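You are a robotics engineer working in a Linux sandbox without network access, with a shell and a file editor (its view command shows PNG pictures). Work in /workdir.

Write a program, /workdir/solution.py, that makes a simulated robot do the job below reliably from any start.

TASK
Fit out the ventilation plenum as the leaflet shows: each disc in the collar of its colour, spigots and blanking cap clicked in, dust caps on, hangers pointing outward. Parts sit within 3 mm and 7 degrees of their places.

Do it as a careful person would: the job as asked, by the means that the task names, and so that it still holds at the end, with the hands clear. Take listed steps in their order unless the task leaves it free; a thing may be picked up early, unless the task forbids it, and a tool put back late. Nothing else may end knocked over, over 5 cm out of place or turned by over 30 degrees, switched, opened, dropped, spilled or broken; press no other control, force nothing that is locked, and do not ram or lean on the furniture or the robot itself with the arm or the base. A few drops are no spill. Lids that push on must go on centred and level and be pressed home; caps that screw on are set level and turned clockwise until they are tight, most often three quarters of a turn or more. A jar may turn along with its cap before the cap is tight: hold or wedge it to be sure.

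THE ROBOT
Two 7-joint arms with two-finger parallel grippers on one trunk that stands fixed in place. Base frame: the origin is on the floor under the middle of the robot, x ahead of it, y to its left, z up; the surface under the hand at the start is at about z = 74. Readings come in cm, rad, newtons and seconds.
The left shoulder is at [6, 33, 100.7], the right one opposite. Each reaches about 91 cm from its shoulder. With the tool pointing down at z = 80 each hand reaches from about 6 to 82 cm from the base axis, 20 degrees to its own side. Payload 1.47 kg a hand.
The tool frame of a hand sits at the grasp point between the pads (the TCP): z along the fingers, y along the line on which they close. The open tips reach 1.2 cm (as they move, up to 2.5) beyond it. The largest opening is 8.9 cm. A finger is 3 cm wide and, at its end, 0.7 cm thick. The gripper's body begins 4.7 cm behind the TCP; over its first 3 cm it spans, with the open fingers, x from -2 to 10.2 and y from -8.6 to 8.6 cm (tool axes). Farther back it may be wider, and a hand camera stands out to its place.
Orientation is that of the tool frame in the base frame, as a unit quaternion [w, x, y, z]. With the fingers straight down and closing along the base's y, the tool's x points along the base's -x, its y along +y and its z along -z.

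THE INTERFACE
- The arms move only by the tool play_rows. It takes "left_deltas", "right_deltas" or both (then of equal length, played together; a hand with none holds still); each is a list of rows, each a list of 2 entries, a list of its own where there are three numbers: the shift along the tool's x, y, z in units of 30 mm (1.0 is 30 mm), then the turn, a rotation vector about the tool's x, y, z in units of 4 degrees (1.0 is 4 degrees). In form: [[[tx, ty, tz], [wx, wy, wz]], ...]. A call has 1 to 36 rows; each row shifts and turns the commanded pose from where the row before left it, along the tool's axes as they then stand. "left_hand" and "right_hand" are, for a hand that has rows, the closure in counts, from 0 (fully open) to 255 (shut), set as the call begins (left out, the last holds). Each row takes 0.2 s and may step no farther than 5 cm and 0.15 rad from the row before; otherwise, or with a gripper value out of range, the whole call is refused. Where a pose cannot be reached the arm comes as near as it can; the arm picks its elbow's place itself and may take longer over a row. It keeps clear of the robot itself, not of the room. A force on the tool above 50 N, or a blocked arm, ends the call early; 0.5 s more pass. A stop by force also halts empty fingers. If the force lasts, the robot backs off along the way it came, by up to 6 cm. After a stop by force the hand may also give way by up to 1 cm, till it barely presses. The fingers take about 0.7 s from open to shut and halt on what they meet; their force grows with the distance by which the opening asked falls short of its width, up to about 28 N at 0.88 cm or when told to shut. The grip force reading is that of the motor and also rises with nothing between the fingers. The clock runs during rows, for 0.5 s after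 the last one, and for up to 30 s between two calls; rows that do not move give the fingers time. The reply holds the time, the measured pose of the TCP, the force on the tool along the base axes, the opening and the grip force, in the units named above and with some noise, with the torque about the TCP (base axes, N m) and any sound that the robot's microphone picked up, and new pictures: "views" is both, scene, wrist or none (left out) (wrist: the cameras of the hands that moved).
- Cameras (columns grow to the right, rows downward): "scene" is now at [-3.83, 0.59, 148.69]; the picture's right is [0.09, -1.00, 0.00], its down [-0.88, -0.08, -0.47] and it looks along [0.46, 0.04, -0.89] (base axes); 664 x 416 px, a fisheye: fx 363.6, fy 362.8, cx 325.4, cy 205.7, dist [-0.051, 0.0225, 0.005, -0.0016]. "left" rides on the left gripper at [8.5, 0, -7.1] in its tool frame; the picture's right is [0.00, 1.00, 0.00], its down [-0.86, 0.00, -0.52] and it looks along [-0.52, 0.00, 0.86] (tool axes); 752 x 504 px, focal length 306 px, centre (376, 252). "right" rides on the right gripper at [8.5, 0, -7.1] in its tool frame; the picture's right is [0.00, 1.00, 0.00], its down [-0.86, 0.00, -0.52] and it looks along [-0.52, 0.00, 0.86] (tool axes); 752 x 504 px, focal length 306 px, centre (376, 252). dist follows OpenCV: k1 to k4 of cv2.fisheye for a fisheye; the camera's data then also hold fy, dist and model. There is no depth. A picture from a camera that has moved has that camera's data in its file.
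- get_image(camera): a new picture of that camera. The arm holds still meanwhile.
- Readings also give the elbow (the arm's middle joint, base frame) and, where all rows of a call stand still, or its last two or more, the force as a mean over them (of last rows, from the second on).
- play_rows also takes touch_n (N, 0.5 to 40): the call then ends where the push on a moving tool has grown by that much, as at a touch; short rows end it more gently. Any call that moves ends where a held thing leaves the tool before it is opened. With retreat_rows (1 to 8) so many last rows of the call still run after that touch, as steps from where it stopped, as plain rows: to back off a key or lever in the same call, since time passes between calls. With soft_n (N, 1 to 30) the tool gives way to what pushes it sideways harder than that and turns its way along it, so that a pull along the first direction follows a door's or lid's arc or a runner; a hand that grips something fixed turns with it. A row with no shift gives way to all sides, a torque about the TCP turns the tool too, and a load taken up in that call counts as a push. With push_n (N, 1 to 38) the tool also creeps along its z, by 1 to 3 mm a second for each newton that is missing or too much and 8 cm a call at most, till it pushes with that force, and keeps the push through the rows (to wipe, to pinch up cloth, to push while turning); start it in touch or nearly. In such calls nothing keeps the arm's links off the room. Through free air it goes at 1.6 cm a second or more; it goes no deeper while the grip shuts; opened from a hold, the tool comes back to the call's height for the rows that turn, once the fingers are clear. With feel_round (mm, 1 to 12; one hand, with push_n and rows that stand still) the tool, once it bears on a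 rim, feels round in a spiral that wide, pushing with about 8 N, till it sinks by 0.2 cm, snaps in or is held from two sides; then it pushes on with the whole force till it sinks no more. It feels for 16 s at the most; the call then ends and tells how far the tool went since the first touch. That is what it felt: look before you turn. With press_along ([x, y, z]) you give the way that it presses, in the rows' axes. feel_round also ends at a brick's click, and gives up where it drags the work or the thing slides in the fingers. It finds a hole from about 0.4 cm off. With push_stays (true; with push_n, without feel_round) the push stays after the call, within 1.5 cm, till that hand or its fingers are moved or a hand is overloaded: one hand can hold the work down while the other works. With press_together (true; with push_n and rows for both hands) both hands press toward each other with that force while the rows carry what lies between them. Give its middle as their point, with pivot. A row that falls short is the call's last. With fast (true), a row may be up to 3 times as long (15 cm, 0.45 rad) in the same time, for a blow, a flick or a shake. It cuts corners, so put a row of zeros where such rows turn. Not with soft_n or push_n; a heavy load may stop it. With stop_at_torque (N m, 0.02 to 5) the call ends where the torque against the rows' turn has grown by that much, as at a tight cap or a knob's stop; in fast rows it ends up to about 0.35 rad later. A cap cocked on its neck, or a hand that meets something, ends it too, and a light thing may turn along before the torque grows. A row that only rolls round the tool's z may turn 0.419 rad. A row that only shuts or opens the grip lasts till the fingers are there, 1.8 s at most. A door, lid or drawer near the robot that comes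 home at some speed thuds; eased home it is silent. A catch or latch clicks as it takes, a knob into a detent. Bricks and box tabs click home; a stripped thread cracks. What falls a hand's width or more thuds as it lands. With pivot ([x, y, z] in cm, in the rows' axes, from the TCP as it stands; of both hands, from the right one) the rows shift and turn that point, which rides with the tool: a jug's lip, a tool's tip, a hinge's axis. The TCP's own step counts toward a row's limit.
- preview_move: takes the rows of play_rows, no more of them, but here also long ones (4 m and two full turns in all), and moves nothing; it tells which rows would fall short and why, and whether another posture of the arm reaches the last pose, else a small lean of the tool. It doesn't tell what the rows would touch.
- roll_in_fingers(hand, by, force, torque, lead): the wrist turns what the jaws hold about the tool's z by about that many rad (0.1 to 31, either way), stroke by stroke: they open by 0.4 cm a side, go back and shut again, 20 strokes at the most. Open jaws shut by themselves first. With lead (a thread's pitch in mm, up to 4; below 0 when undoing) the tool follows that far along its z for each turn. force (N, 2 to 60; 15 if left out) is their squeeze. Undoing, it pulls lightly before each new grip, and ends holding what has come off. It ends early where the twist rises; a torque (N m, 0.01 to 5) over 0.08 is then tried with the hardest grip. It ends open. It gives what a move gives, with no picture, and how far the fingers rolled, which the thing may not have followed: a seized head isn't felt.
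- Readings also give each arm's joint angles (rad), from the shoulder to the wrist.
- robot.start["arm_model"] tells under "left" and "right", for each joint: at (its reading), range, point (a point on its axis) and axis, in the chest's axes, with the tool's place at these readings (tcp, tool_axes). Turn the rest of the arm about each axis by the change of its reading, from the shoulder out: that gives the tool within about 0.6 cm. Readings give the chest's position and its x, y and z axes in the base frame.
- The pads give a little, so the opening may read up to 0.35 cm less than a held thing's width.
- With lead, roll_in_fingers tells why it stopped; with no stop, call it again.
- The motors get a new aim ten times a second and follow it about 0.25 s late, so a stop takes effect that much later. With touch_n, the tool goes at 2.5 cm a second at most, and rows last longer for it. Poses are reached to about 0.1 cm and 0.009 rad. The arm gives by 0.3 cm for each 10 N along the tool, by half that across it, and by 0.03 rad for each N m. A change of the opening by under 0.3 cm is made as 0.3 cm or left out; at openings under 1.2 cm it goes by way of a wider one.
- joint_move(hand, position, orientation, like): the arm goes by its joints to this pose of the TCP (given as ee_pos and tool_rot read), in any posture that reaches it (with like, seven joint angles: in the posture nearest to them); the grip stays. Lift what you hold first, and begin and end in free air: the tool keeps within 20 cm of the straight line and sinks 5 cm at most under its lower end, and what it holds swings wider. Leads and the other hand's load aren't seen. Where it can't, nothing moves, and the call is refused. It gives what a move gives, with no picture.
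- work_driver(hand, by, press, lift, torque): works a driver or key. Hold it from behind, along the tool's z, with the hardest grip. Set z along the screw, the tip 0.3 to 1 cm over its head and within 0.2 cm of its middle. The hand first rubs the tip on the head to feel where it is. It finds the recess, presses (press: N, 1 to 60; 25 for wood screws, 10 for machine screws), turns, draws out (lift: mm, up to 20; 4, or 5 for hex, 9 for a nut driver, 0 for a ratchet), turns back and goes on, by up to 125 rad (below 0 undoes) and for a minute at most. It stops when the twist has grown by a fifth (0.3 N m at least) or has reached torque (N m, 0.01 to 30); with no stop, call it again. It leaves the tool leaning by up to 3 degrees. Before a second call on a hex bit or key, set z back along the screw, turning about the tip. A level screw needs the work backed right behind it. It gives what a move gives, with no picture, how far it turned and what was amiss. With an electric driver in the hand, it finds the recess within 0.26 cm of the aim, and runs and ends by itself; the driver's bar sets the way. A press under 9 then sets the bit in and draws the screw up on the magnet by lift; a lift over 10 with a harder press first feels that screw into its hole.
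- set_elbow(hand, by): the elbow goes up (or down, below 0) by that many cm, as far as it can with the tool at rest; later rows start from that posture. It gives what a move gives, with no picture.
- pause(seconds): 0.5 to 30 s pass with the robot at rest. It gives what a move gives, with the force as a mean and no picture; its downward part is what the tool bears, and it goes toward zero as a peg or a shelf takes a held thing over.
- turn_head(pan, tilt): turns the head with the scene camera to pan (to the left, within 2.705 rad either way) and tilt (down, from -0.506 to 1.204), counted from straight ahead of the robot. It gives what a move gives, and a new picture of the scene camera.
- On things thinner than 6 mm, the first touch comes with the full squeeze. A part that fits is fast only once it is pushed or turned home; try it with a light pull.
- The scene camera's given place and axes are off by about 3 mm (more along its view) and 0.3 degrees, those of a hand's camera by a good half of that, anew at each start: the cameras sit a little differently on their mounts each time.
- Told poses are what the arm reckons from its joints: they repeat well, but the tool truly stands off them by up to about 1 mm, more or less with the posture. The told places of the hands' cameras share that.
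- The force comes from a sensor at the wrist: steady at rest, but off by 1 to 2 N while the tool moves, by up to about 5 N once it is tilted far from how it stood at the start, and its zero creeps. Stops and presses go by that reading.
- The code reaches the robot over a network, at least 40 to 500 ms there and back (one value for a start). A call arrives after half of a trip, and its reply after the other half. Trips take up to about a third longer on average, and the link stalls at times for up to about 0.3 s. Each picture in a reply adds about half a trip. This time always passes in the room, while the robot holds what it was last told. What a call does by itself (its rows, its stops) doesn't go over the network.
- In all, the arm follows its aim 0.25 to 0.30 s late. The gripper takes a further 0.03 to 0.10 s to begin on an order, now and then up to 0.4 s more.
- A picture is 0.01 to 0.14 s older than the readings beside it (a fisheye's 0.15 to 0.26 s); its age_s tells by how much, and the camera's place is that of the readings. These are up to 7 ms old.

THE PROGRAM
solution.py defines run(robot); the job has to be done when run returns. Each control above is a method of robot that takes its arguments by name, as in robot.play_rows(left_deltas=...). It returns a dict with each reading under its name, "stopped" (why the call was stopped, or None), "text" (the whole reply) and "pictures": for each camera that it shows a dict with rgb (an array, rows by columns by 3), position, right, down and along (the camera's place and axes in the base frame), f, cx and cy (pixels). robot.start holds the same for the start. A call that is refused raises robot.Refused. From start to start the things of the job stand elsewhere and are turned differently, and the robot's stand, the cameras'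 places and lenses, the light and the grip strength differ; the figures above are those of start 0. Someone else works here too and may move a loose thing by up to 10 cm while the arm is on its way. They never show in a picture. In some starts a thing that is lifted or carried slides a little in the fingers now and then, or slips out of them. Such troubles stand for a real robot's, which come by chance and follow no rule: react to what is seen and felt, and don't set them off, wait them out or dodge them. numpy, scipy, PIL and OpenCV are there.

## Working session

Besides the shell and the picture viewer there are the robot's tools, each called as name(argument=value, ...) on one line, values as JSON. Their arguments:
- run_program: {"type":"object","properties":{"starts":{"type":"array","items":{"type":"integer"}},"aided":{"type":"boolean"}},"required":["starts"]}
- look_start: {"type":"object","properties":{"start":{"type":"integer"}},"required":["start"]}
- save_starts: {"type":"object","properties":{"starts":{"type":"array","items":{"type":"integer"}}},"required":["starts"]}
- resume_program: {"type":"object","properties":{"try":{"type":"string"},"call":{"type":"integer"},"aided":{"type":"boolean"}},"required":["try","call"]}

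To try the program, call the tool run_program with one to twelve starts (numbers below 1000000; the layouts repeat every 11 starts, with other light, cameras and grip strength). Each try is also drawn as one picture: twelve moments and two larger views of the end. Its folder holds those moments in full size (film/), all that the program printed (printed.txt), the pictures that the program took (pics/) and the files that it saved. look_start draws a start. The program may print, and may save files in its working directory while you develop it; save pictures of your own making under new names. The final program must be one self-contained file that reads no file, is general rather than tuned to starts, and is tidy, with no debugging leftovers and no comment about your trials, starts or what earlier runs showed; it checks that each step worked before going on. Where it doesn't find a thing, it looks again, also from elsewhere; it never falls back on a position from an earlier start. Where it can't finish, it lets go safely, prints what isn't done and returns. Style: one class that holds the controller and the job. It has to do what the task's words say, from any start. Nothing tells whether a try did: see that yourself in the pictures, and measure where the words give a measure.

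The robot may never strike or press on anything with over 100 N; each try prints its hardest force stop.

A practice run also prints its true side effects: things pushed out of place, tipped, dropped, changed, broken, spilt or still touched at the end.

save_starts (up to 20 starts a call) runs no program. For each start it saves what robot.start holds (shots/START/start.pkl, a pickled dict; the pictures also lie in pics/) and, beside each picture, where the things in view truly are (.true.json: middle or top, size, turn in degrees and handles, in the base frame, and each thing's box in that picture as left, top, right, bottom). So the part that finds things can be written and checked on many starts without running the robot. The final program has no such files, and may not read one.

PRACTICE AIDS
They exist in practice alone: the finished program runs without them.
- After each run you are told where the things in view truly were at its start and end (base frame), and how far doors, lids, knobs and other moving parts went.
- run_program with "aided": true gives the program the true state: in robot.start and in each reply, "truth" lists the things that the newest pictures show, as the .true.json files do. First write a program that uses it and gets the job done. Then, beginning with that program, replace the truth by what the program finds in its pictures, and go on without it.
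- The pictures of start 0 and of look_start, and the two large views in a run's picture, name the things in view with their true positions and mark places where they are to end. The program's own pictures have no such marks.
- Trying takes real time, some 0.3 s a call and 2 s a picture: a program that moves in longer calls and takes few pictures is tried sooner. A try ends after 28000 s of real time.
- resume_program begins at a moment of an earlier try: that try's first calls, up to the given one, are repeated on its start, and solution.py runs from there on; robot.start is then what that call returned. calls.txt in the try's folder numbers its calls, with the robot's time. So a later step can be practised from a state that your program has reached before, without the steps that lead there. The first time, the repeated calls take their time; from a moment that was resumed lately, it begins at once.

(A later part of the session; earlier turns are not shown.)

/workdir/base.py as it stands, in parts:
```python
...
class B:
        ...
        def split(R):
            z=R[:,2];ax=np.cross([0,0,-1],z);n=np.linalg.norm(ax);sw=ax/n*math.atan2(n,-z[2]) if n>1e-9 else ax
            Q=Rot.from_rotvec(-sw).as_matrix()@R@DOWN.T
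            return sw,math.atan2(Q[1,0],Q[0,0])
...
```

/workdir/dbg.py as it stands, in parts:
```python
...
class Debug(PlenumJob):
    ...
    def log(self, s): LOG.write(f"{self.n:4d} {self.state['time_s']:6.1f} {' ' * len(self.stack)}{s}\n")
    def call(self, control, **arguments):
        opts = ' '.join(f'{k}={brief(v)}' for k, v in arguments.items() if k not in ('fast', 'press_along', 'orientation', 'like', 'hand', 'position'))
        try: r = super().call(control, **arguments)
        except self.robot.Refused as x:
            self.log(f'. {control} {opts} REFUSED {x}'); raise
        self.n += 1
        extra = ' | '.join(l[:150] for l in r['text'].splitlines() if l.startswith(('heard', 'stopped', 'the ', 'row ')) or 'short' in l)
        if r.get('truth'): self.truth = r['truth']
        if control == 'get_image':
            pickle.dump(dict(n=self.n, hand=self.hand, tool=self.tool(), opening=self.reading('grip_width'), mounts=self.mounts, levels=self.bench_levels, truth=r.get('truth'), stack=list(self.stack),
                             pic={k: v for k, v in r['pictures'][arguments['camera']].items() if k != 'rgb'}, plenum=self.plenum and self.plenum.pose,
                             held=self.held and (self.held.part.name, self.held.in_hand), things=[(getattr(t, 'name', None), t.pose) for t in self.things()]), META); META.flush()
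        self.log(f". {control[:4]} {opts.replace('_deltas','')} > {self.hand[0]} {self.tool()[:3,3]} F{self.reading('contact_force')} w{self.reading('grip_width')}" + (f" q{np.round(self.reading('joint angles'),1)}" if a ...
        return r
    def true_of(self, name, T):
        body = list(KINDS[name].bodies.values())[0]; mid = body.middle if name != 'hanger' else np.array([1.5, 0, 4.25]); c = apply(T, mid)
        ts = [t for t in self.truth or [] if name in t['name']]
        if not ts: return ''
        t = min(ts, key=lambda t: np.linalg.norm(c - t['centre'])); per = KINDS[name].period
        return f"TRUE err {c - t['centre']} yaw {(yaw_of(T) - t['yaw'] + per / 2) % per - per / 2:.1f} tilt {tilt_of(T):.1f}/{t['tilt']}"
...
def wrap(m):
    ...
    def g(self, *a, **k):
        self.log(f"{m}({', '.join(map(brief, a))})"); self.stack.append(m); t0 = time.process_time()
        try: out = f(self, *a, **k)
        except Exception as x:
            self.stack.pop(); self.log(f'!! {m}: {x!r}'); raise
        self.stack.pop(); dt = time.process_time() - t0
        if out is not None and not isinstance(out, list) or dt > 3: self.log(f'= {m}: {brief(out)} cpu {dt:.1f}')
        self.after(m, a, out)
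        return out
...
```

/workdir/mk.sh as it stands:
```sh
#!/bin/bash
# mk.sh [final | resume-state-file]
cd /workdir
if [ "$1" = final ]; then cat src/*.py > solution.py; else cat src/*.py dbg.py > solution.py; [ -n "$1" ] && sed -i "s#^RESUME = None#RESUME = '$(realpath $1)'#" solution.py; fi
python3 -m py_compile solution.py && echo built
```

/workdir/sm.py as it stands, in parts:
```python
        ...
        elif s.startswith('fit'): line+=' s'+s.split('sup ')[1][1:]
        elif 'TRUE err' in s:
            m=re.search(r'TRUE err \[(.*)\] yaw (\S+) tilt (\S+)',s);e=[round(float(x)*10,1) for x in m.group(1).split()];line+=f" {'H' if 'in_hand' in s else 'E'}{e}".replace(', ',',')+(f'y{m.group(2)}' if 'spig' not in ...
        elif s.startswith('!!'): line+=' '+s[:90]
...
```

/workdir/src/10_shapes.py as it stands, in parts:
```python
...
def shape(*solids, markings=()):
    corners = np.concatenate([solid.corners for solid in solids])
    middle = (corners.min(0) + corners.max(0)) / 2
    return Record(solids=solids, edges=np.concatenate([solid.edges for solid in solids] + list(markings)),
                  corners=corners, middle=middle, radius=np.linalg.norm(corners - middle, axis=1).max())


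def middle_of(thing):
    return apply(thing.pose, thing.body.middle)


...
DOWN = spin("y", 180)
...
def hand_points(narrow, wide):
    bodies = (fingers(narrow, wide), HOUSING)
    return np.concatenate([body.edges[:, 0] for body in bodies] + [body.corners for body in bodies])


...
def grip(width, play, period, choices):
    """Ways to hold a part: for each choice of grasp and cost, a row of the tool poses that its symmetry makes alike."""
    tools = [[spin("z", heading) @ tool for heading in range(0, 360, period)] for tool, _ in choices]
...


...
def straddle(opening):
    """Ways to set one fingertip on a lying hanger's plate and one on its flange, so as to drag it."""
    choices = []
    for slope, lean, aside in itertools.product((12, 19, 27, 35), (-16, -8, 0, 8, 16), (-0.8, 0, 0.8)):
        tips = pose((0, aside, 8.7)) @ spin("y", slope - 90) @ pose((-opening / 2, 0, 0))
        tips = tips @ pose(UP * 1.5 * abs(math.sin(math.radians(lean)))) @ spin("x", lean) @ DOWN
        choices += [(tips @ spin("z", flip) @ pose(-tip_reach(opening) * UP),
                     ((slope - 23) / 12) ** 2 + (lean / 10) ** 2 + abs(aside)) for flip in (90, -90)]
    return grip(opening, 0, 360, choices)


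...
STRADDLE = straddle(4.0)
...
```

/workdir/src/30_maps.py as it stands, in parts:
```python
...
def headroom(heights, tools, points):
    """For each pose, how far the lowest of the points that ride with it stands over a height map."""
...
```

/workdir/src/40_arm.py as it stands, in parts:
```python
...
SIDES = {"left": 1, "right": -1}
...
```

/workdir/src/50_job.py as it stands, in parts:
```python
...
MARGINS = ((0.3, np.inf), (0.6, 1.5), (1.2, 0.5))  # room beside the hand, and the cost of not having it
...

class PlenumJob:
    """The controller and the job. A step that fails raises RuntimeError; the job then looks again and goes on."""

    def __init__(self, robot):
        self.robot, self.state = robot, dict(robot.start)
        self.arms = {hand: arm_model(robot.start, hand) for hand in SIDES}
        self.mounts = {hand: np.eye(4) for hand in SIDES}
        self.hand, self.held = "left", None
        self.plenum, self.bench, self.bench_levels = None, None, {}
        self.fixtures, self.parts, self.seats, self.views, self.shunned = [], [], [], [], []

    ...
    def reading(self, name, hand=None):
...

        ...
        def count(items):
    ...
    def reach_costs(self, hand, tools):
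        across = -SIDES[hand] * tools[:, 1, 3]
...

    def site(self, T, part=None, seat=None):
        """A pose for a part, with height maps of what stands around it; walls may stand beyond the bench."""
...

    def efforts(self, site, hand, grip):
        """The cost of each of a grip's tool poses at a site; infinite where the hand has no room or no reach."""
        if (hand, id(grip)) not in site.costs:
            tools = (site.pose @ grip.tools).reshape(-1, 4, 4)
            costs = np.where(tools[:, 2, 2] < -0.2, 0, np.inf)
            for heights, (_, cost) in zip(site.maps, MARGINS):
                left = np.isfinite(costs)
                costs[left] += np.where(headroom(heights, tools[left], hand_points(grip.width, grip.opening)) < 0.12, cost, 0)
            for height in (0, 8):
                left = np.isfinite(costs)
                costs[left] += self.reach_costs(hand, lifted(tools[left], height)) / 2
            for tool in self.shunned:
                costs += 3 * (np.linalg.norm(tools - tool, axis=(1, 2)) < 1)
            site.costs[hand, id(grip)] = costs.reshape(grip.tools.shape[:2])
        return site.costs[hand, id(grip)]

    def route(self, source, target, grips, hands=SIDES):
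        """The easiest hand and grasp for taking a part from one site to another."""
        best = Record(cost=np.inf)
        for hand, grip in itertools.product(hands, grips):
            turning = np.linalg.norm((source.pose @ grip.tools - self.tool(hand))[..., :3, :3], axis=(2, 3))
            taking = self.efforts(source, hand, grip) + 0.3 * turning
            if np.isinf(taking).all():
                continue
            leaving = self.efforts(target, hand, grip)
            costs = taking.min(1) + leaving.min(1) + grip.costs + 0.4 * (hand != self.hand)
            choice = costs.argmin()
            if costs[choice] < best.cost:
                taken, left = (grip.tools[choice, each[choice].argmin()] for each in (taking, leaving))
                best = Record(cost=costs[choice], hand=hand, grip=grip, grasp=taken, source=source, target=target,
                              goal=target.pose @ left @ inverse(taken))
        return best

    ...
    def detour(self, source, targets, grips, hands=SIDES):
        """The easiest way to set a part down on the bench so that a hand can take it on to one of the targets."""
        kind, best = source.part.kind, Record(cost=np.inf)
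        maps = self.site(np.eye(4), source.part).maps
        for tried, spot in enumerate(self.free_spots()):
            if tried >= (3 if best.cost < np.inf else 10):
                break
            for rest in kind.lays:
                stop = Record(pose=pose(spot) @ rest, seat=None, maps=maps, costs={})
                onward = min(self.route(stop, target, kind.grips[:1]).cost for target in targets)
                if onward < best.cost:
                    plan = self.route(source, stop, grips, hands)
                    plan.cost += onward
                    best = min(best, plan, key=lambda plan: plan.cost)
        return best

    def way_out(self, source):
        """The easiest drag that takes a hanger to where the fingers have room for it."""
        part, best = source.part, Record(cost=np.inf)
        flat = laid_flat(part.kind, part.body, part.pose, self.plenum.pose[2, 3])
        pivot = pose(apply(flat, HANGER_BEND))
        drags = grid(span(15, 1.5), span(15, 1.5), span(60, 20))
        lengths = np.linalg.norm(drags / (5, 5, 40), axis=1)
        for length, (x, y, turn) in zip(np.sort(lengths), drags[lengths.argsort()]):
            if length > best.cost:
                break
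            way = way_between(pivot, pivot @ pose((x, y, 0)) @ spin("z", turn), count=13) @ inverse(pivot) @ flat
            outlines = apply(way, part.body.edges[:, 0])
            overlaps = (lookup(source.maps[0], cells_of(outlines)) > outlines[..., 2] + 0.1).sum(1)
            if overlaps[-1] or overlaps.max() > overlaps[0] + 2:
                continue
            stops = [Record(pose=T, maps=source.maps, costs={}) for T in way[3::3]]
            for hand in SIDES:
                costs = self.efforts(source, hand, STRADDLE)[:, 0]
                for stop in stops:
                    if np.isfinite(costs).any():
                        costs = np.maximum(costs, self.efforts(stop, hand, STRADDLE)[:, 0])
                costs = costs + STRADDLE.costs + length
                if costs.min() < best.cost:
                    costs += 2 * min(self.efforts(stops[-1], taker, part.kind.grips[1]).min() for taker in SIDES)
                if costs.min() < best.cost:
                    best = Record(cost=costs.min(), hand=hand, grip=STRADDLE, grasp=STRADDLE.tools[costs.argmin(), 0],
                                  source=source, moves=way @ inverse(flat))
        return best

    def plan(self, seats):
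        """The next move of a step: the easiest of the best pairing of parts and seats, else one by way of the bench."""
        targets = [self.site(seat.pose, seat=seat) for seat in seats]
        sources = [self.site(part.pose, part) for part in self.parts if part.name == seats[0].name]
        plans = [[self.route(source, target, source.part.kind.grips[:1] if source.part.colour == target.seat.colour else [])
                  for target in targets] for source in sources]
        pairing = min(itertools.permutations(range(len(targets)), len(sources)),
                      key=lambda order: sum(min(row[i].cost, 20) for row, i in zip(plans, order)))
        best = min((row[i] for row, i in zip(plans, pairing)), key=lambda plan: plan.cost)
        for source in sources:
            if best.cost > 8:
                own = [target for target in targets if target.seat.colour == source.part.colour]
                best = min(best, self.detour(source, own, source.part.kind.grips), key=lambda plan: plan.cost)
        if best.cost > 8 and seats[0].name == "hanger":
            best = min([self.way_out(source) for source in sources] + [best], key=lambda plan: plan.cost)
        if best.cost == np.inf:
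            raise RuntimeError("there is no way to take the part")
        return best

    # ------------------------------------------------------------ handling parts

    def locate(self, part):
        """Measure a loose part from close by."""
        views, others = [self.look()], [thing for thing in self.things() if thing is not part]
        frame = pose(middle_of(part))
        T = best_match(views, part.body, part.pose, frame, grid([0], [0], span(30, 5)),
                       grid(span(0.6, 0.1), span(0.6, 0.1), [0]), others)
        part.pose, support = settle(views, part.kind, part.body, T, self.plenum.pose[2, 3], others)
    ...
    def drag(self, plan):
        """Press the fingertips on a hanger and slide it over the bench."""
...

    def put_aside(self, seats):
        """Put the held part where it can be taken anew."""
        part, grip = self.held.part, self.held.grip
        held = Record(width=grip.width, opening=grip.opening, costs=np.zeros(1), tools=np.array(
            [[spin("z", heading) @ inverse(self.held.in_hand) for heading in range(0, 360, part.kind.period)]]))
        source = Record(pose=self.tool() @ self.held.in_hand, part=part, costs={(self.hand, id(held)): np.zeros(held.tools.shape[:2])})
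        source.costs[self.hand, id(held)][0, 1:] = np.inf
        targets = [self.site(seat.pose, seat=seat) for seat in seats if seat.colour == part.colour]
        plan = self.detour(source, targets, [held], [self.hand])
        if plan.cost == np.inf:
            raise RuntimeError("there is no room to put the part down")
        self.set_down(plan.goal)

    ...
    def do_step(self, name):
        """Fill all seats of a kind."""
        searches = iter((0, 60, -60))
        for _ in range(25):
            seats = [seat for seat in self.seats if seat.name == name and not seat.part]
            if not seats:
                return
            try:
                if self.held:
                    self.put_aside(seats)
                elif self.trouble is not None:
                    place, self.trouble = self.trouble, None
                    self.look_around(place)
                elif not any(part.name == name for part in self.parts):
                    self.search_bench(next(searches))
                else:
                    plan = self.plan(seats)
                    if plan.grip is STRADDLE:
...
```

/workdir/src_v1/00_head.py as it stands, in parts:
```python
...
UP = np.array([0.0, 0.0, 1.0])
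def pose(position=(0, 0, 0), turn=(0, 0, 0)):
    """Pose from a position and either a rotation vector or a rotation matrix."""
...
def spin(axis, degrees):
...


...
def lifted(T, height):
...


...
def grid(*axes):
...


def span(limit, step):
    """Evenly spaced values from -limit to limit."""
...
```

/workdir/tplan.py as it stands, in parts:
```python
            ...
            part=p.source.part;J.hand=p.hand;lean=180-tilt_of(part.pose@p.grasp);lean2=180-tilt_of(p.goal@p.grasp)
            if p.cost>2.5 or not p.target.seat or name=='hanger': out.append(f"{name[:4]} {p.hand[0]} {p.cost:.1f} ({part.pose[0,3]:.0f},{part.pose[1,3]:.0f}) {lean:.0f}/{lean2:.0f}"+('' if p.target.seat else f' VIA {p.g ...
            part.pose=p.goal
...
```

```bash
cd /workdir && export OMP_NUM_THREADS=1 OPENBLAS_NUM_THREADS=1 && cat > ed.py <<'E'
def sub(f,a,b,n=1):
    s=open(f).read();assert s.count(a)>=1,(f,a);assert n==0 or s.count(a)==1,('many',f,a);open(f,'w').write(s.replace(a,b))
def between(f,a,b,new):
    s=open(f).read();i=s.index(a);j=s.index(b,i) if b else len(s);open(f,'w').write(s[:i]+new+s[j:])
H,S,V,M,A,J=['src/'+n for n in ('00_head.py','10_shapes.py','20_vision.py','30_maps.py','40_arm.py','50_job.py')]
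E
python3 - <<'E'
from ed import *
sub(S,'''        tips = pose((0, aside, 8.7)) @ spin("y", slope - 90) @ pose((-opening / 2, 0, 0))
        tips = tips @ pose(UP * 1.5 * abs(math.sin(math.radians(lean)))) @ spin("x", lean) @ DOWN
''','''        on_flange = pose((opening * math.sin(math.radians(slope)), aside, 8.7)) @ spin("y", slope - 90)
        tips = on_flange @ pose((-opening / 2, 0, 1.5 * abs(math.sin(math.radians(lean))))) @ spin("x", lean) @ DOWN
''')
between(J,'    def efforts(','    def route(','''    def efforts(self, site, hand, grip):
        """The cost of each of a grip's tool poses at a site; infinite where the hand has no room or no reach."""
        tools = (site.pose @ grip.tools).reshape(-1, 4, 4)
        if id(grip) not in site.costs:
            costs = np.where(tools[:, 2, 2] < -0.2, 0, np.inf)
            for heights, (_, cost) in zip(site.maps, MARGINS):
                left = np.isfinite(costs)
                costs[left] += np.where(headroom(heights, tools[left], hand_points(grip.width, grip.opening)) < 0.12, cost, 0)
            for tool in self.shunned:
                costs += 3 * (np.linalg.norm(tools - tool, axis=(1, 2)) < 1.5)
            site.costs[id(grip)] = costs
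        if (hand, id(grip)) not in site.costs:
            costs = site.costs[id(grip)].copy()
            for height in (0, 8):
                left = np.isfinite(costs)
                if left.any():
                    costs[left] += self.reach_costs(hand, lifted(tools[left], height)) / 2
            site.costs[hand, id(grip)] = costs.reshape(grip.tools.shape[:2])
        return site.costs[hand, id(grip)]

''')
sub(J,'''        drags = grid(span(15, 1.5), span(15, 1.5), span(60, 20))
        lengths = np.linalg.norm(drags / (5, 5, 40), axis=1)
        for length, (x, y, turn) in zip(np.sort(lengths), drags[lengths.argsort()]):
            if length > best.cost:
                break
''','''        drags = grid(span(14, 2), span(14, 2), span(60, 20))
        lengths = np.linalg.norm(drags / (5, 5, 40), axis=1)
        least = min((self.efforts(source, hand, STRADDLE)[:, 0] + STRADDLE.costs).min() for hand in SIDES)
        for length, (x, y, turn) in zip(np.sort(lengths), drags[lengths.argsort()]):
            if least + length + 0.5 >= best.cost:
                break
''')
between(J,'    def plan(self, seats):','    # ------------------------------------------------------------ handling','''    def open_seats(self, part):
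        return [seat for seat in self.seats if not seat.part and (seat.name, seat.colour) == (part.name, part.colour)]

    def way_round(self, source):
        """The easiest move on the bench that brings a part nearer to being fitted."""
        targets = [self.site(seat.pose, seat=seat) for seat in self.open_seats(source.part)]
        plan = self.detour(source, targets, source.part.kind.grips)
        return easiest([plan, self.way_out(source)]) if plan.cost > 6 and source.part.name == "hanger" else plan

    def plan(self, seats):
        """The next move of a step: a part to its seat, else to a better place, else a neighbour out of its way."""
        targets = [self.site(seat.pose, seat=seat) for seat in seats]
        sources = [self.site(part.pose, part) for part in self.parts if part.name == seats[0].name]
        plans = [[self.route(source, target, source.part.kind.grips[:source.part.colour == target.seat.colour])
                  for target in targets] for source in sources]
        pairing = min(itertools.permutations(range(len(targets)), len(sources)),
                      key=lambda order: sum(min(row[i].cost, 20) for row, i in zip(plans, order)))
        best = easiest(row[i] for row, i in zip(plans, pairing))
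        for source in sources:
            if best.cost > 6:
                best = easiest([best, self.way_round(source)])
        stuck = middle_of(sources[0].part)
        for part in sorted(self.parts, key=lambda part: np.linalg.norm(middle_of(part) - stuck))[1:]:
            if best.cost == np.inf and np.linalg.norm(middle_of(part) - stuck) < 13:
                best = self.way_round(self.site(part.pose, part))
        if best.cost == np.inf:
            raise RuntimeError("there is no way to take the part")
        return best

''')
sub(J,'best = min(best, plan, key=lambda plan: plan.cost)','best = easiest([best, plan])')
sub(J,'''

class PlenumJob:''','''

def easiest(plans):
    return min(plans, key=lambda plan: plan.cost)


class PlenumJob:''')
sub(J,'''        targets = [self.site(seat.pose, seat=seat) for seat in seats if seat.colour == part.colour]
''','''        targets = [self.site(seat.pose, seat=seat) for seat in self.open_seats(part)]
''')
sub(J,'def put_aside(self, seats):','def put_aside(self):')
sub(J,'self.put_aside(seats)','self.put_aside()')
sub(J,'''costs={(self.hand, id(held)): np.zeros(held.tools.shape[:2])})''','''costs={id(held): None, (self.hand, id(held)): np.zeros(held.tools.shape[:2])})''')
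sub('tplan.py','out.append(f"{name[:4]}','out.append(f"{part.name[:4]}')
E
(python3 tplan.py 0 1 2 3  > /tmp/a.txt 2>&1 &  python3 tplan.py 4 5 6 7 8 9 10 > /tmp/b.txt 2>&1; wait); cat /tmp/a.txt /tmp/b.txt
```

```text
0 5 s: hang r 1.9 (65,-18) 34/37 | hang l 5.0 (58,-0) 49/22
1 10 s: hang l 2.6 (61,-29) 34/37 | DRAG r 2.7 [ 70.62 -11.71]->[ 75.48 -15.3 ] turn 20 lean 0 cpu 5 | hang r 3.4 (78,-19) 11/11 VIA [ 51.   -23.38] w4.0 | hang r 1.5 (51,-23) 34/37
2 48 s: DRAG r 2.3 [ 70.43 -10.87]->[ 73.58 -12.42] turn -20 lean 7 cpu 7 | DRAG r 1.2 [ 73.58 -12.42]->[ 73.58 -12.42] turn 0 lean 7 cpu 10 | DRAG r 1.2 [ 73.58 -12.42]->[ 73.58 -12.42] turn 0 lean 7 cpu 14 | DRAG r 1.2 [ 73.58 -12.42]->[ 73.58 -12.42] turn 0 lean 7 cpu 17 | DRAG r 1.2 [ 73.58 -12.42]->[ 73.58 -12.42] turn 0 lean 7 cpu 21 | DRAG r 1.2 [ 73.58 -12.42]->[ 73.58 -12.42] turn 0 lean 7 cpu 24 | DRAG r 1.2 [ 73.58 -12.42]->[ 73.58 -12.42] turn 0 lean 7 cpu 28 | DRAG r 1.2 [ 73.58 -12.42]->[ 73.58 -12.42] turn 0 lean 7 cpu 31 | DRAG r 1.2 [ 73.58 -12.42]->[ 73.58 -12.42] turn 0 lean 7 cpu 34 | DRAG r 1.2 [ 73.58 -12.42]->[ 73.58 -12.42] turn 0 lean 7 cpu 37 | DRAG r 1.2 [ 73.58 -12.42]->[ 73.58 -12.42] turn 0 lean 7 cpu 41 | DRAG r 1.2 [ 73.58 -12.42]->[ 73.58 -12.42] turn 0 lean 7 cpu 44 | dust r 4.5 (44,-5) 20/20
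3 8 s: DRAG r 3.8 [ 71.85 -16.89]->[ 77.79 -17.85] turn -20 lean 12 cpu 2 | hang r 2.8 (82,-19) 11/11 VIA [51.01 -2.31] w4.0 | hang r 1.2 (51,-2) 34/37 | DRAG r 0.6 [ 76.83 -33.83]->[ 76.83 -35.83] turn -0 lean 8 cpu 4 | hang r 2.5 (81,-34) 26/26 VIA [51.01 -2.31] w4.0 | hang r 1.6 (51,-2) 34/37
4 5 s: hang r 1.4 (70,-31) 34/37 | hang l 2.7 (35,-27) 34/37
5 5 s: hang r 4.6 (63,-25) 24/47 | hang r 4.5 (51,-26) 24/47 | dust r 4.2 (56,-13) 30/30 | dust l 2.4 (58,31) 15/15 VIA [43. -7.] w5.8
6 9 s: DRAG r 2.3 [ 55.3  -14.77]->[ 52.59 -18.15] turn 40 lean 8 cpu 2 | hang r 4.7 (51,-22) 11/11 VIA [ 41.   -39.62] w4.0 | hang r 1.7 (41,-40) 34/37 | hang r 5.2 (44,-23) 21/11 VIA [40.31 23.01] w4.0 | hang l 2.0 (40,23) 34/37
7 7 s: hang l 4.0 (35,-21) 11/11 VIA [48.   22.38] w4.0 | hang l 1.5 (48,22) 34/37 | hang r 3.2 (63,-0) 11/11 VIA [60.   -5.38] w4.0 | hang r 1.2 (60,-5) 34/37
8 22 s: hang l 5.2 (46,-32) 26/26 VIA [54.31 30.01] w4.0 | hang l 1.4 (54,30) 34/37 | hang r 6.6 (77,5) 11/11 VIA [ 46.   -23.38] w4.0 | hang r 1.6 (46,-23) 34/37
9 9 s: DRAG l 1.3 [72.84  7.83]->[75.71  8.22] turn 20 lean 8 cpu 3 | hang l 3.6 (78,4) 11/11 VIA [44.   27.38] w4.0 | hang l 1.7 (44,27) 34/37 | hang l 4.2 (40,-17) 11/11 VIA [44.   27.38] w4.0 | hang l 1.9 (44,27) 34/37 | spig r 4.2 (85,-14) 30/30
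10 7 s: hang l 6.0 (71,-22) 50/26 VIA [50.31 18.01] w4.0 | hang l 1.4 (50,18) 34/37 | hang r 11.5 (72,-30) 10/34 VIA [ 58.   -17.38] w4.0 | hang r 1.4 (58,-17) 34/37 | disc r 4.4 (78,-1) 20/20
```

```bash
cd /workdir && export OMP_NUM_THREADS=1 OPENBLAS_NUM_THREADS=1 && python3 - <<'E'
from ed import *
sub(J,'''        return easiest([plan, self.way_out(source)]) if plan.cost > 6 and source.part.name == "hanger" else plan''','''        return easiest([plan, self.way_out(source)]) if plan.cost > 8 and source.part.name == "hanger" else plan''')
sub(J,'''        lengths = np.linalg.norm(drags / (5, 5, 40), axis=1)
''','''        drags = drags[np.linalg.norm(drags[:, :2], axis=1) > 2.5]
        lengths = 7 + np.linalg.norm(drags / (5, 5, 40), axis=1)
''')
sub('dbg.py','''        self.log(f"{m}({', '.join(map(brief, a))})");''','''        if m == 'measure_held': self.log('prior ' + self.true_of(self.held.part.name, a[0].tool @ self.held.in_hand).replace('TRUE', 'SLIDE'))
        self.log(f"{m}({', '.join(map(brief, a))})");''')
sub('dbg.py',"""(f" q{np.round(self.reading('joint angles'),1)}\"""","""(f" q{np.round(self.reading('joint angles'),1)} e{np.round(self.reading('elbow'))}\"""")
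sub('dbg.py','''        if r.get('truth'): self.truth = r['truth']''','''        if 'truth' in r and control == 'get_image': self.truth = r['truth']''')
sub('sm.py',"        elif 'TRUE err' in s:","""        elif s.startswith('drag('): print(line);line=n+' '+s[:110]
        elif 'SLIDE err' in s:
            m=re.search(r'err \\[(.*)\\] yaw (\\S+) tilt (\\S+)',s);e=[round(float(x)*10,1) for x in m.group(1).split()];line+=f" prior{e}".replace(', ',',') if 2.5<max(map(abs,e))<40 else ''
        elif 'TRUE err' in s:""")
sub('sm.py',"""line+=f" {'H' if""","""line+='' if max(map(abs,e))>40 else f" {'H' if""")
sub('sm.py',"e=[round(float(x)*10,1) for x in m.group(1).split()];line+='' if","e=[round(float(x)*10) for x in m.group(1).split()];line+='' if")
E
python3 tplan.py 2 8; ./mk.sh
```

```text
2 21 s: DRAG r 9.3 [ 70.43 -10.87]->[ 73.58 -12.42] turn -20 lean 7 cpu 6 | hang r 6.3 (71,-16) 4/4 VIA [ 43.   -14.38] w4.0 | hang r 1.8 (43,-14) 34/37 | spig r 2.0 (53,-22) 10/10 VIA [ 43. -19.] w5.6 | disc r 1.1 (75,-20) 10/10 VIA [43. 14.] w1.2 | NOPLAN hanger [array([ 58.43, -22.47,  74.2 ])] | dust r 4.5 (44,-5) 20/20
8 8 s: hang l 5.2 (46,-32) 26/26 VIA [54.31 30.01] w4.0 | hang l 1.4 (54,30) 34/37 | hang r 6.6 (77,5) 11/11 VIA [ 46.   -23.38] w4.0 | hang r 1.6 (46,-23) 34/37
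built
```

run_program(starts=[1,2,3,6,9,10], aided=true)

```text
start 1: the program ran to its end; ended at 743 s after 369 calls; force stops 0; side effects: none; picture: runs/009_start1/film.png
truly, at the start (base frame, cm): green restrictor disc middle [49.6, -57.4, 75.1], turned 175.0 degrees; red dust cap middle [42.2, -6.3, 75.6], turned 115.0 degrees; blue restrictor disc middle [60.6, 26.5, 75.1], turned 105.0 degrees; red dust cap middle [55.9, -38.4, 75.6], turned 49.0 degrees; yellow restrictor disc middle [77.2, 19.2, 75.1], turned 73.0 degrees; red dust cap middle [47.9, 15.4, 75.6], turned -153.0 degrees; purple restrictor disc middle [54.1, 41.0, 75.1], turned 68.0 degrees; red dust cap middle [68.5, 17.6, 75.6], turned 29.0 degrees; orange restrictor disc middle [73.0, -23.5, 75.1], turned 80.0 degrees; red dust cap middle [42.3, -34.7, 75.6], turned 123.0 degrees; hanger bracket middle [55.8, -28.6, 74.2], turned 169.0 degrees; duct spigot middle [73.9, 4.4, 76.7], turned -6.0 degrees; black blanking cap middle [66.1, 37.5, 75.6], turned -78.0 degrees; duct spigot middle [46.7, 27.5, 76.7], turned 36.0 degrees; duct spigot middle [42.1, 4.2, 76.7], turned 6.0 degrees; duct spigot middle [49.6, -48.6, 76.7], turned -140.0 degrees
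truly, at the end (base frame, cm): red dust cap middle [53.8, -14.5, 87.8], turned 90.0 degrees; red dust cap middle [62.1, -14.4, 87.8], turned 90.0 degrees; red dust cap middle [62.1, 2.5, 87.8], turned 90.0 degrees; purple restrictor disc middle [53.7, -6.0, 82.6], turned 33.0 degrees; red dust cap middle [53.8, 2.4, 87.8], turned -90.0 degrees; red dust cap middle [53.8, -6.0, 87.8], turned -90.0 degrees; hanger bracket middle [57.6, 9.5, 81.2], turned 90.0 degrees; hanger bracket middle [70.5, -11.6, 74.2], turned 106.0 degrees; duct spigot middle [62.0, 2.5, 84.6], turned -38.0 degrees; black blanking cap middle [62.1, -6.0, 83.5], turned -90.0 degrees; duct spigot middle [53.8, -6.0, 84.6], turned 81.0 degrees; duct spigot middle [53.7, 2.5, 84.6], turned -23.0 degrees; duct spigot middle [53.8, -14.5, 84.6], turned -95.0 degrees; duct spigot middle [62.1, -14.5, 84.6], turned 94.0 degrees
hanger: there is no way to take the part
hanger: there is no way to take the part
hanger: there is no way to take the part
hanger: there is no way to take the part
hanger: there is no way to take the part
hanger: there is no way to take the part
hanger: there is no way to take the part
hanger: there is no way to take the part
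hanger: there is no way to take the part
hanger: there is no way to take the part
hanger: there is no way to take the part
hanger: there is no way to take the part
disc: the fingers missed the part
Not fitted: grey hanger
t 742.7 calls 369 cpu 53 MB 150

start 2: the program ran to its end; ended at 698 s after 396 calls; force stops 0; side effects: vp hanger0 on the floor; picture: runs/009_start2/film.png
truly, at the start (base frame, cm): green restrictor disc middle [55.8, -41.5, 75.1], turned -120.0 degrees; red dust cap middle [44.5, -5.2, 75.6], turned -47.0 degrees; blue restrictor disc middle [64.3, 19.4, 75.1], turned -17.0 degrees; red dust cap middle [49.1, -32.2, 75.6], turned 14.0 degrees; yellow restrictor disc middle [69.5, 33.9, 75.1], turned 60.0 degrees; red dust cap middle [39.6, 24.0, 75.6], turned 45.0 degrees; purple restrictor disc middle [49.7, 19.8, 75.1], turned -103.0 degrees; red dust cap middle [73.1, 12.3, 75.6], turned -150.0 degrees; orange restrictor disc middle [74.8, -19.5, 75.1], turned 121.0 degrees; red dust cap middle [45.4, -44.7, 75.6], turned 84.0 degrees; hanger bracket middle [70.4, -10.8, 74.4], turned 91.0 degrees; hanger bracket middle [62.0, -19.2, 74.2], turned 42.0 degrees; duct spigot middle [75.0, 23.0, 76.7], turned -81.0 degrees; black blanking cap middle [80.1, 34.5, 75.6], turned -4.0 degrees; duct spigot middle [51.0, 39.6, 76.7], turned -157.0 degrees; duct spigot middle [41.6, 5.6, 76.7], turned 26.0 degrees
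truly, at the end (base frame, cm): red dust cap middle [62.1, -9.4, 87.8], turned 90.0 degrees; red dust cap middle [53.7, -9.4, 87.8], turned 90.0 degrees; red dust cap middle [53.8, 7.4, 87.8], turned 90.0 degrees; red dust cap middle [62.1, 7.5, 87.8], turned 91.0 degrees; red dust cap middle [53.8, -0.9, 87.8], turned 89.0 degrees; hanger bracket middle [25.7, -8.1, 0.2], turned -83.0 degrees; hanger bracket middle [57.6, 14.5, 81.2], turned 90.0 degrees; duct spigot middle [53.8, -9.5, 84.6], turned -95.0 degrees; black blanking cap middle [62.1, -1.0, 83.5], turned -90.0 degrees; duct spigot middle [53.8, -1.0, 84.6], turned -117.0 degrees; duct spigot middle [62.0, 7.5, 84.6], turned 4.0 degrees; duct spigot middle [53.7, 7.5, 84.6], turned 162.0 degrees; duct spigot middle [62.1, -9.5, 84.6], turned 131.0 degrees
hanger: the part left the fingers
Not fitted: grey hanger
t 697.6 calls 396 cpu 84 MB 150

start 3: the program ran to its end; ended at 579 s after 356 calls; force stops 0; side effects: none; picture: runs/009_start3/film.png
truly, at the start (base frame, cm): green restrictor disc middle [79.4, -46.5, 75.1], turned -71.0 degrees; red dust cap middle [48.5, 8.9, 75.6], turned 57.0 degrees; blue restrictor disc middle [77.4, 16.7, 75.1], turned 99.0 degrees; red dust cap middle [70.8, -46.2, 75.6], turned -3.0 degrees; yellow restrictor disc middle [53.7, 37.2, 75.1], turned 54.0 degrees; red dust cap middle [47.2, 23.8, 75.6], turned 71.0 degrees; purple restrictor disc middle [74.4, 49.4, 75.1], turned -167.0 degrees; red dust cap middle [57.8, 24.6, 75.6], turned -176.0 degrees; orange restrictor disc middle [58.9, -23.2, 75.1], turned 147.0 degrees; red dust cap middle [50.4, -43.8, 75.6], turned -17.0 degrees; hanger bracket middle [76.5, -33.9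, 74.5], turned -156.0 degrees; hanger bracket middle [71.6, -17.0, 74.2], turned -174.0 degrees; duct spigot middle [69.6, 26.4, 76.7], turned 129.0 degrees; black blanking cap middle [49.3, 49.9, 75.6], turned -43.0 degrees; duct spigot middle [60.9, 50.3, 76.7], turned 157.0 degrees; duct spigot middle [78.8, -5.6, 76.7], turned -107.0 degrees
truly, at the end (base frame, cm): red dust cap middle [67.1, -9.4, 87.8], turned 90.0 degrees; red dust cap middle [58.8, -9.4, 87.8], turned 90.0 degrees; red dust cap middle [58.8, 7.5, 87.8], turned 90.0 degrees; red dust cap middle [67.1, 7.5, 87.8], turned 90.0 degrees; red dust cap middle [58.8, -0.9, 87.8], turned 90.0 degrees; hanger bracket middle [62.5, -16.5, 81.2], turned -90.0 degrees; hanger bracket middle [62.5, 14.5, 81.2], turned 90.0 degrees; duct spigot middle [58.8, -1.0, 84.6], turned -173.0 degrees; black blanking cap middle [67.1, -1.0, 83.5], turned -90.0 degrees; duct spigot middle [58.7, 7.5, 84.6], turned 128.0 degrees; duct spigot middle [67.0, 7.5, 84.6], turned -140.0 degrees; duct spigot middle [58.8, -9.5, 84.6], turned 129.0 degrees; duct spigot middle [67.1, -9.5, 84.6], turned -133.0 degrees
spigot: the fingers missed the part
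The plenum is fitted out.
t 578.7 calls 356 cpu 46 MB 150

start 6: the program ran to its end; ended at 599 s after 332 calls; force stops 0; side effects: none; picture: runs/009_start6/film.png
truly, at the start (base frame, cm): green restrictor disc middle [53.2, -27.4, 75.1], turned -81.0 degrees; red dust cap middle [66.0, 5.8, 75.6], turned 0.0 degrees; blue restrictor disc middle [60.0, 25.7, 75.1], turned -124.0 degrees; red dust cap middle [42.0, -23.4, 75.6], turned -178.0 degrees; yellow restrictor disc middle [72.4, 47.5, 75.1], turned -167.0 degrees; red dust cap middle [45.1, 24.3, 75.6], turned 114.0 degrees; purple restrictor disc middle [46.6, 36.3, 75.1], turned 20.0 degrees; red dust cap middle [59.5, 38.2, 75.6], turned 103.0 degrees; orange restrictor disc middle [38.0, -11.4, 75.1], turned 88.0 degrees; red dust cap middle [52.9, -35.7, 75.6], turned -60.0 degrees; hanger bracket middle [55.5, -14.7, 74.5], turned -1.0 degrees; hanger bracket middle [43.2, -18.4, 74.9], turned 94.0 degrees; duct spigot middle [68.7, 17.6, 76.7], turned -11.0 degrees; black blanking cap middle [42.0, 46.1, 75.6], turned 105.0 degrees; duct spigot middle [73.6, 29.9, 76.7], turned -152.0 degrees; duct spigot middle [35.1, 1.3, 76.7], turned -60.0 degrees
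truly, at the end (base frame, cm): red dust cap middle [57.0, 12.4, 87.8], turned -90.0 degrees; red dust cap middle [48.8, 4.1, 87.8], turned -90.0 degrees; red dust cap middle [48.8, 12.5, 87.8], turned -90.0 degrees; red dust cap middle [48.7, -4.5, 87.8], turned 90.0 degrees; red dust cap middle [57.1, -4.4, 87.8], turned 90.0 degrees; hanger bracket middle [52.5, -11.4, 81.2], turned -90.0 degrees; hanger bracket middle [52.6, 19.5, 81.2], turned 90.0 degrees; duct spigot middle [48.8, -4.5, 84.6], turned -98.0 degrees; black blanking cap middle [57.0, 4.0, 83.5], turned 90.0 degrees; duct spigot middle [48.7, 12.5, 84.6], turned -121.0 degrees; duct spigot middle [57.0, 12.5, 84.6], turned -47.0 degrees; duct spigot middle [48.7, 4.0, 84.6], turned -50.0 degrees; duct spigot middle [57.1, -4.5, 84.6], turned -4.0 degrees
spigot: something is in the fingers' way
The plenum is fitted out.
t 598.7 calls 332 cpu 51 MB 151

start 9: the program ran to its end; ended at 713 s after 385 calls; force stops 0; side effects: none; picture: runs/009_start9/film.png
truly, at the start (base frame, cm): green restrictor disc middle [77.7, -27.1, 75.1], turned -142.0 degrees; red dust cap middle [41.0, 21.2, 75.6], turned 98.0 degrees; blue restrictor disc middle [53.8, 30.0, 75.1], turned -89.0 degrees; red dust cap middle [44.5, -23.0, 75.6], turned -149.0 degrees; yellow restrictor disc middle [60.2, 43.2, 75.1], turned 11.0 degrees; red dust cap middle [55.2, 62.3, 75.6], turned -139.0 degrees; purple restrictor disc middle [75.2, 49.6, 75.1], turned -38.0 degrees; red dust cap middle [66.3, 51.2, 75.6], turned 11.0 degrees; orange restrictor disc middle [41.6, -1.2, 75.1], turned -118.0 degrees; red dust cap middle [58.5, -26.9, 75.6], turned 65.0 degrees; hanger bracket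 middle [42.4, -12.9, 74.2], turned 55.0 degrees; hanger bracket middle [72.7, 7.9, 74.2], turned 104.0 degrees; duct spigot middle [73.3, 38.8, 76.7], turned -95.0 degrees; black blanking cap middle [45.3, 46.1, 75.6], turned -66.0 degrees; duct spigot middle [73.7, 19.4, 76.7], turned 36.0 degrees; duct spigot middle [64.7, 30.0, 76.7], turned 69.0 degrees
truly, at the end (base frame, cm): red dust cap middle [53.8, 9.0, 87.8], turned 90.0 degrees; red dust cap middle [62.1, 0.6, 87.8], turned -90.0 degrees; red dust cap middle [53.8, 17.5, 87.8], turned 90.0 degrees; red dust cap middle [62.1, 17.5, 87.8], turned -90.0 degrees; red dust cap middle [53.8, 0.6, 87.8], turned 90.0 degrees; hanger bracket middle [57.6, 24.5, 81.2], turned 90.0 degrees; hanger bracket middle [57.6, -6.5, 81.2], turned -90.0 degrees; duct spigot middle [62.0, 17.5, 84.6], turned -74.0 degrees; black blanking cap middle [62.0, 9.0, 83.5], turned -90.0 degrees; duct spigot middle [53.7, 0.5, 84.6], turned 93.0 degrees; duct spigot middle [62.0, 0.5, 84.6], turned 7.0 degrees; duct spigot middle [53.7, 17.5, 84.6], turned 140.0 degrees; duct spigot middle [53.7, 9.0, 84.6], turned -105.0 degrees
hanger: there is no way to take the part
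hanger: there is no way to take the part
hanger: there is no way to take the part
hanger: there is no way to take the part
hanger: there is no way to take the part
hanger: there is no way to take the part
hanger: there is no way to take the part
disc: the fingers missed the part
The plenum is fitted out.
t 713.3 calls 385 cpu 64 MB 151

start 10: the program ran to its end; ended at 719 s after 359 calls; force stops 0; side effects: none; picture: runs/009_start10/film.png
truly, at the start (base frame, cm): green restrictor disc middle [48.2, -32.5, 75.1], turned -134.0 degrees; red dust cap middle [58.3, -48.5, 75.6], turned -24.0 degrees; red dust cap middle [67.4, -45.0, 75.6], turned 105.0 degrees; yellow restrictor disc middle [55.8, 32.6, 75.1], turned -12.0 degrees; red dust cap middle [65.7, 50.3, 75.6], turned -131.0 degrees; purple restrictor disc middle [47.6, 22.7, 75.1], turned -85.0 degrees; red dust cap middle [75.8, 22.4, 75.6], turned 97.0 degrees; orange restrictor disc middle [48.8, -44.9, 75.1], turned -5.0 degrees; red dust cap middle [60.9, -31.7, 75.6], turned 60.0 degrees; hanger bracket middle [66.5, -22.6, 75.7], turned 2.0 degrees; hanger bracket middle [76.0, -30.2, 75.7], turned 173.0 degrees; duct spigot middle [64.7, 31.7, 76.7], turned 5.0 degrees; black blanking cap middle [81.9, 47.2, 75.6], turned -137.0 degrees; duct spigot middle [51.5, 43.3, 76.7], turned -113.0 degrees; duct spigot middle [56.9, 19.0, 76.7], turned 126.0 degrees; duct spigot middle [48.3, -22.9, 76.7], turned 134.0 degrees
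truly, at the end (base frame, cm): red dust cap middle [58.7, -9.4, 87.8], turned 91.0 degrees; red dust cap middle [58.8, -0.9, 87.8], turned 90.0 degrees; red dust cap middle [58.7, 7.5, 87.8], turned 90.0 degrees; red dust cap middle [67.1, 7.5, 87.8], turned 89.0 degrees; red dust cap middle [67.1, -9.4, 87.8], turned 91.0 degrees; hanger bracket middle [62.6, 14.5, 81.2], turned 90.0 degrees; hanger bracket middle [62.6, -16.5, 81.2], turned -90.0 degrees; duct spigot middle [58.8, -1.0, 84.6], turned 50.0 degrees; black blanking cap middle [67.1, -1.0, 83.5], turned 90.0 degrees; duct spigot middle [58.7, 7.5, 84.6], turned -140.0 degrees; duct spigot middle [67.0, 7.5, 84.6], turned 65.0 degrees; duct spigot middle [58.8, -9.5, 84.6], turned -166.0 degrees; duct spigot middle [67.1, -9.5, 84.6], turned 28.0 degrees
blanking cap: the part left the fingers
spigot: the fingers missed the part
spigot: the part is not where it was
dust cap: the part left the fingers
The plenum is fitted out.
t 718.5 calls 359 cpu 39 MB 151
```

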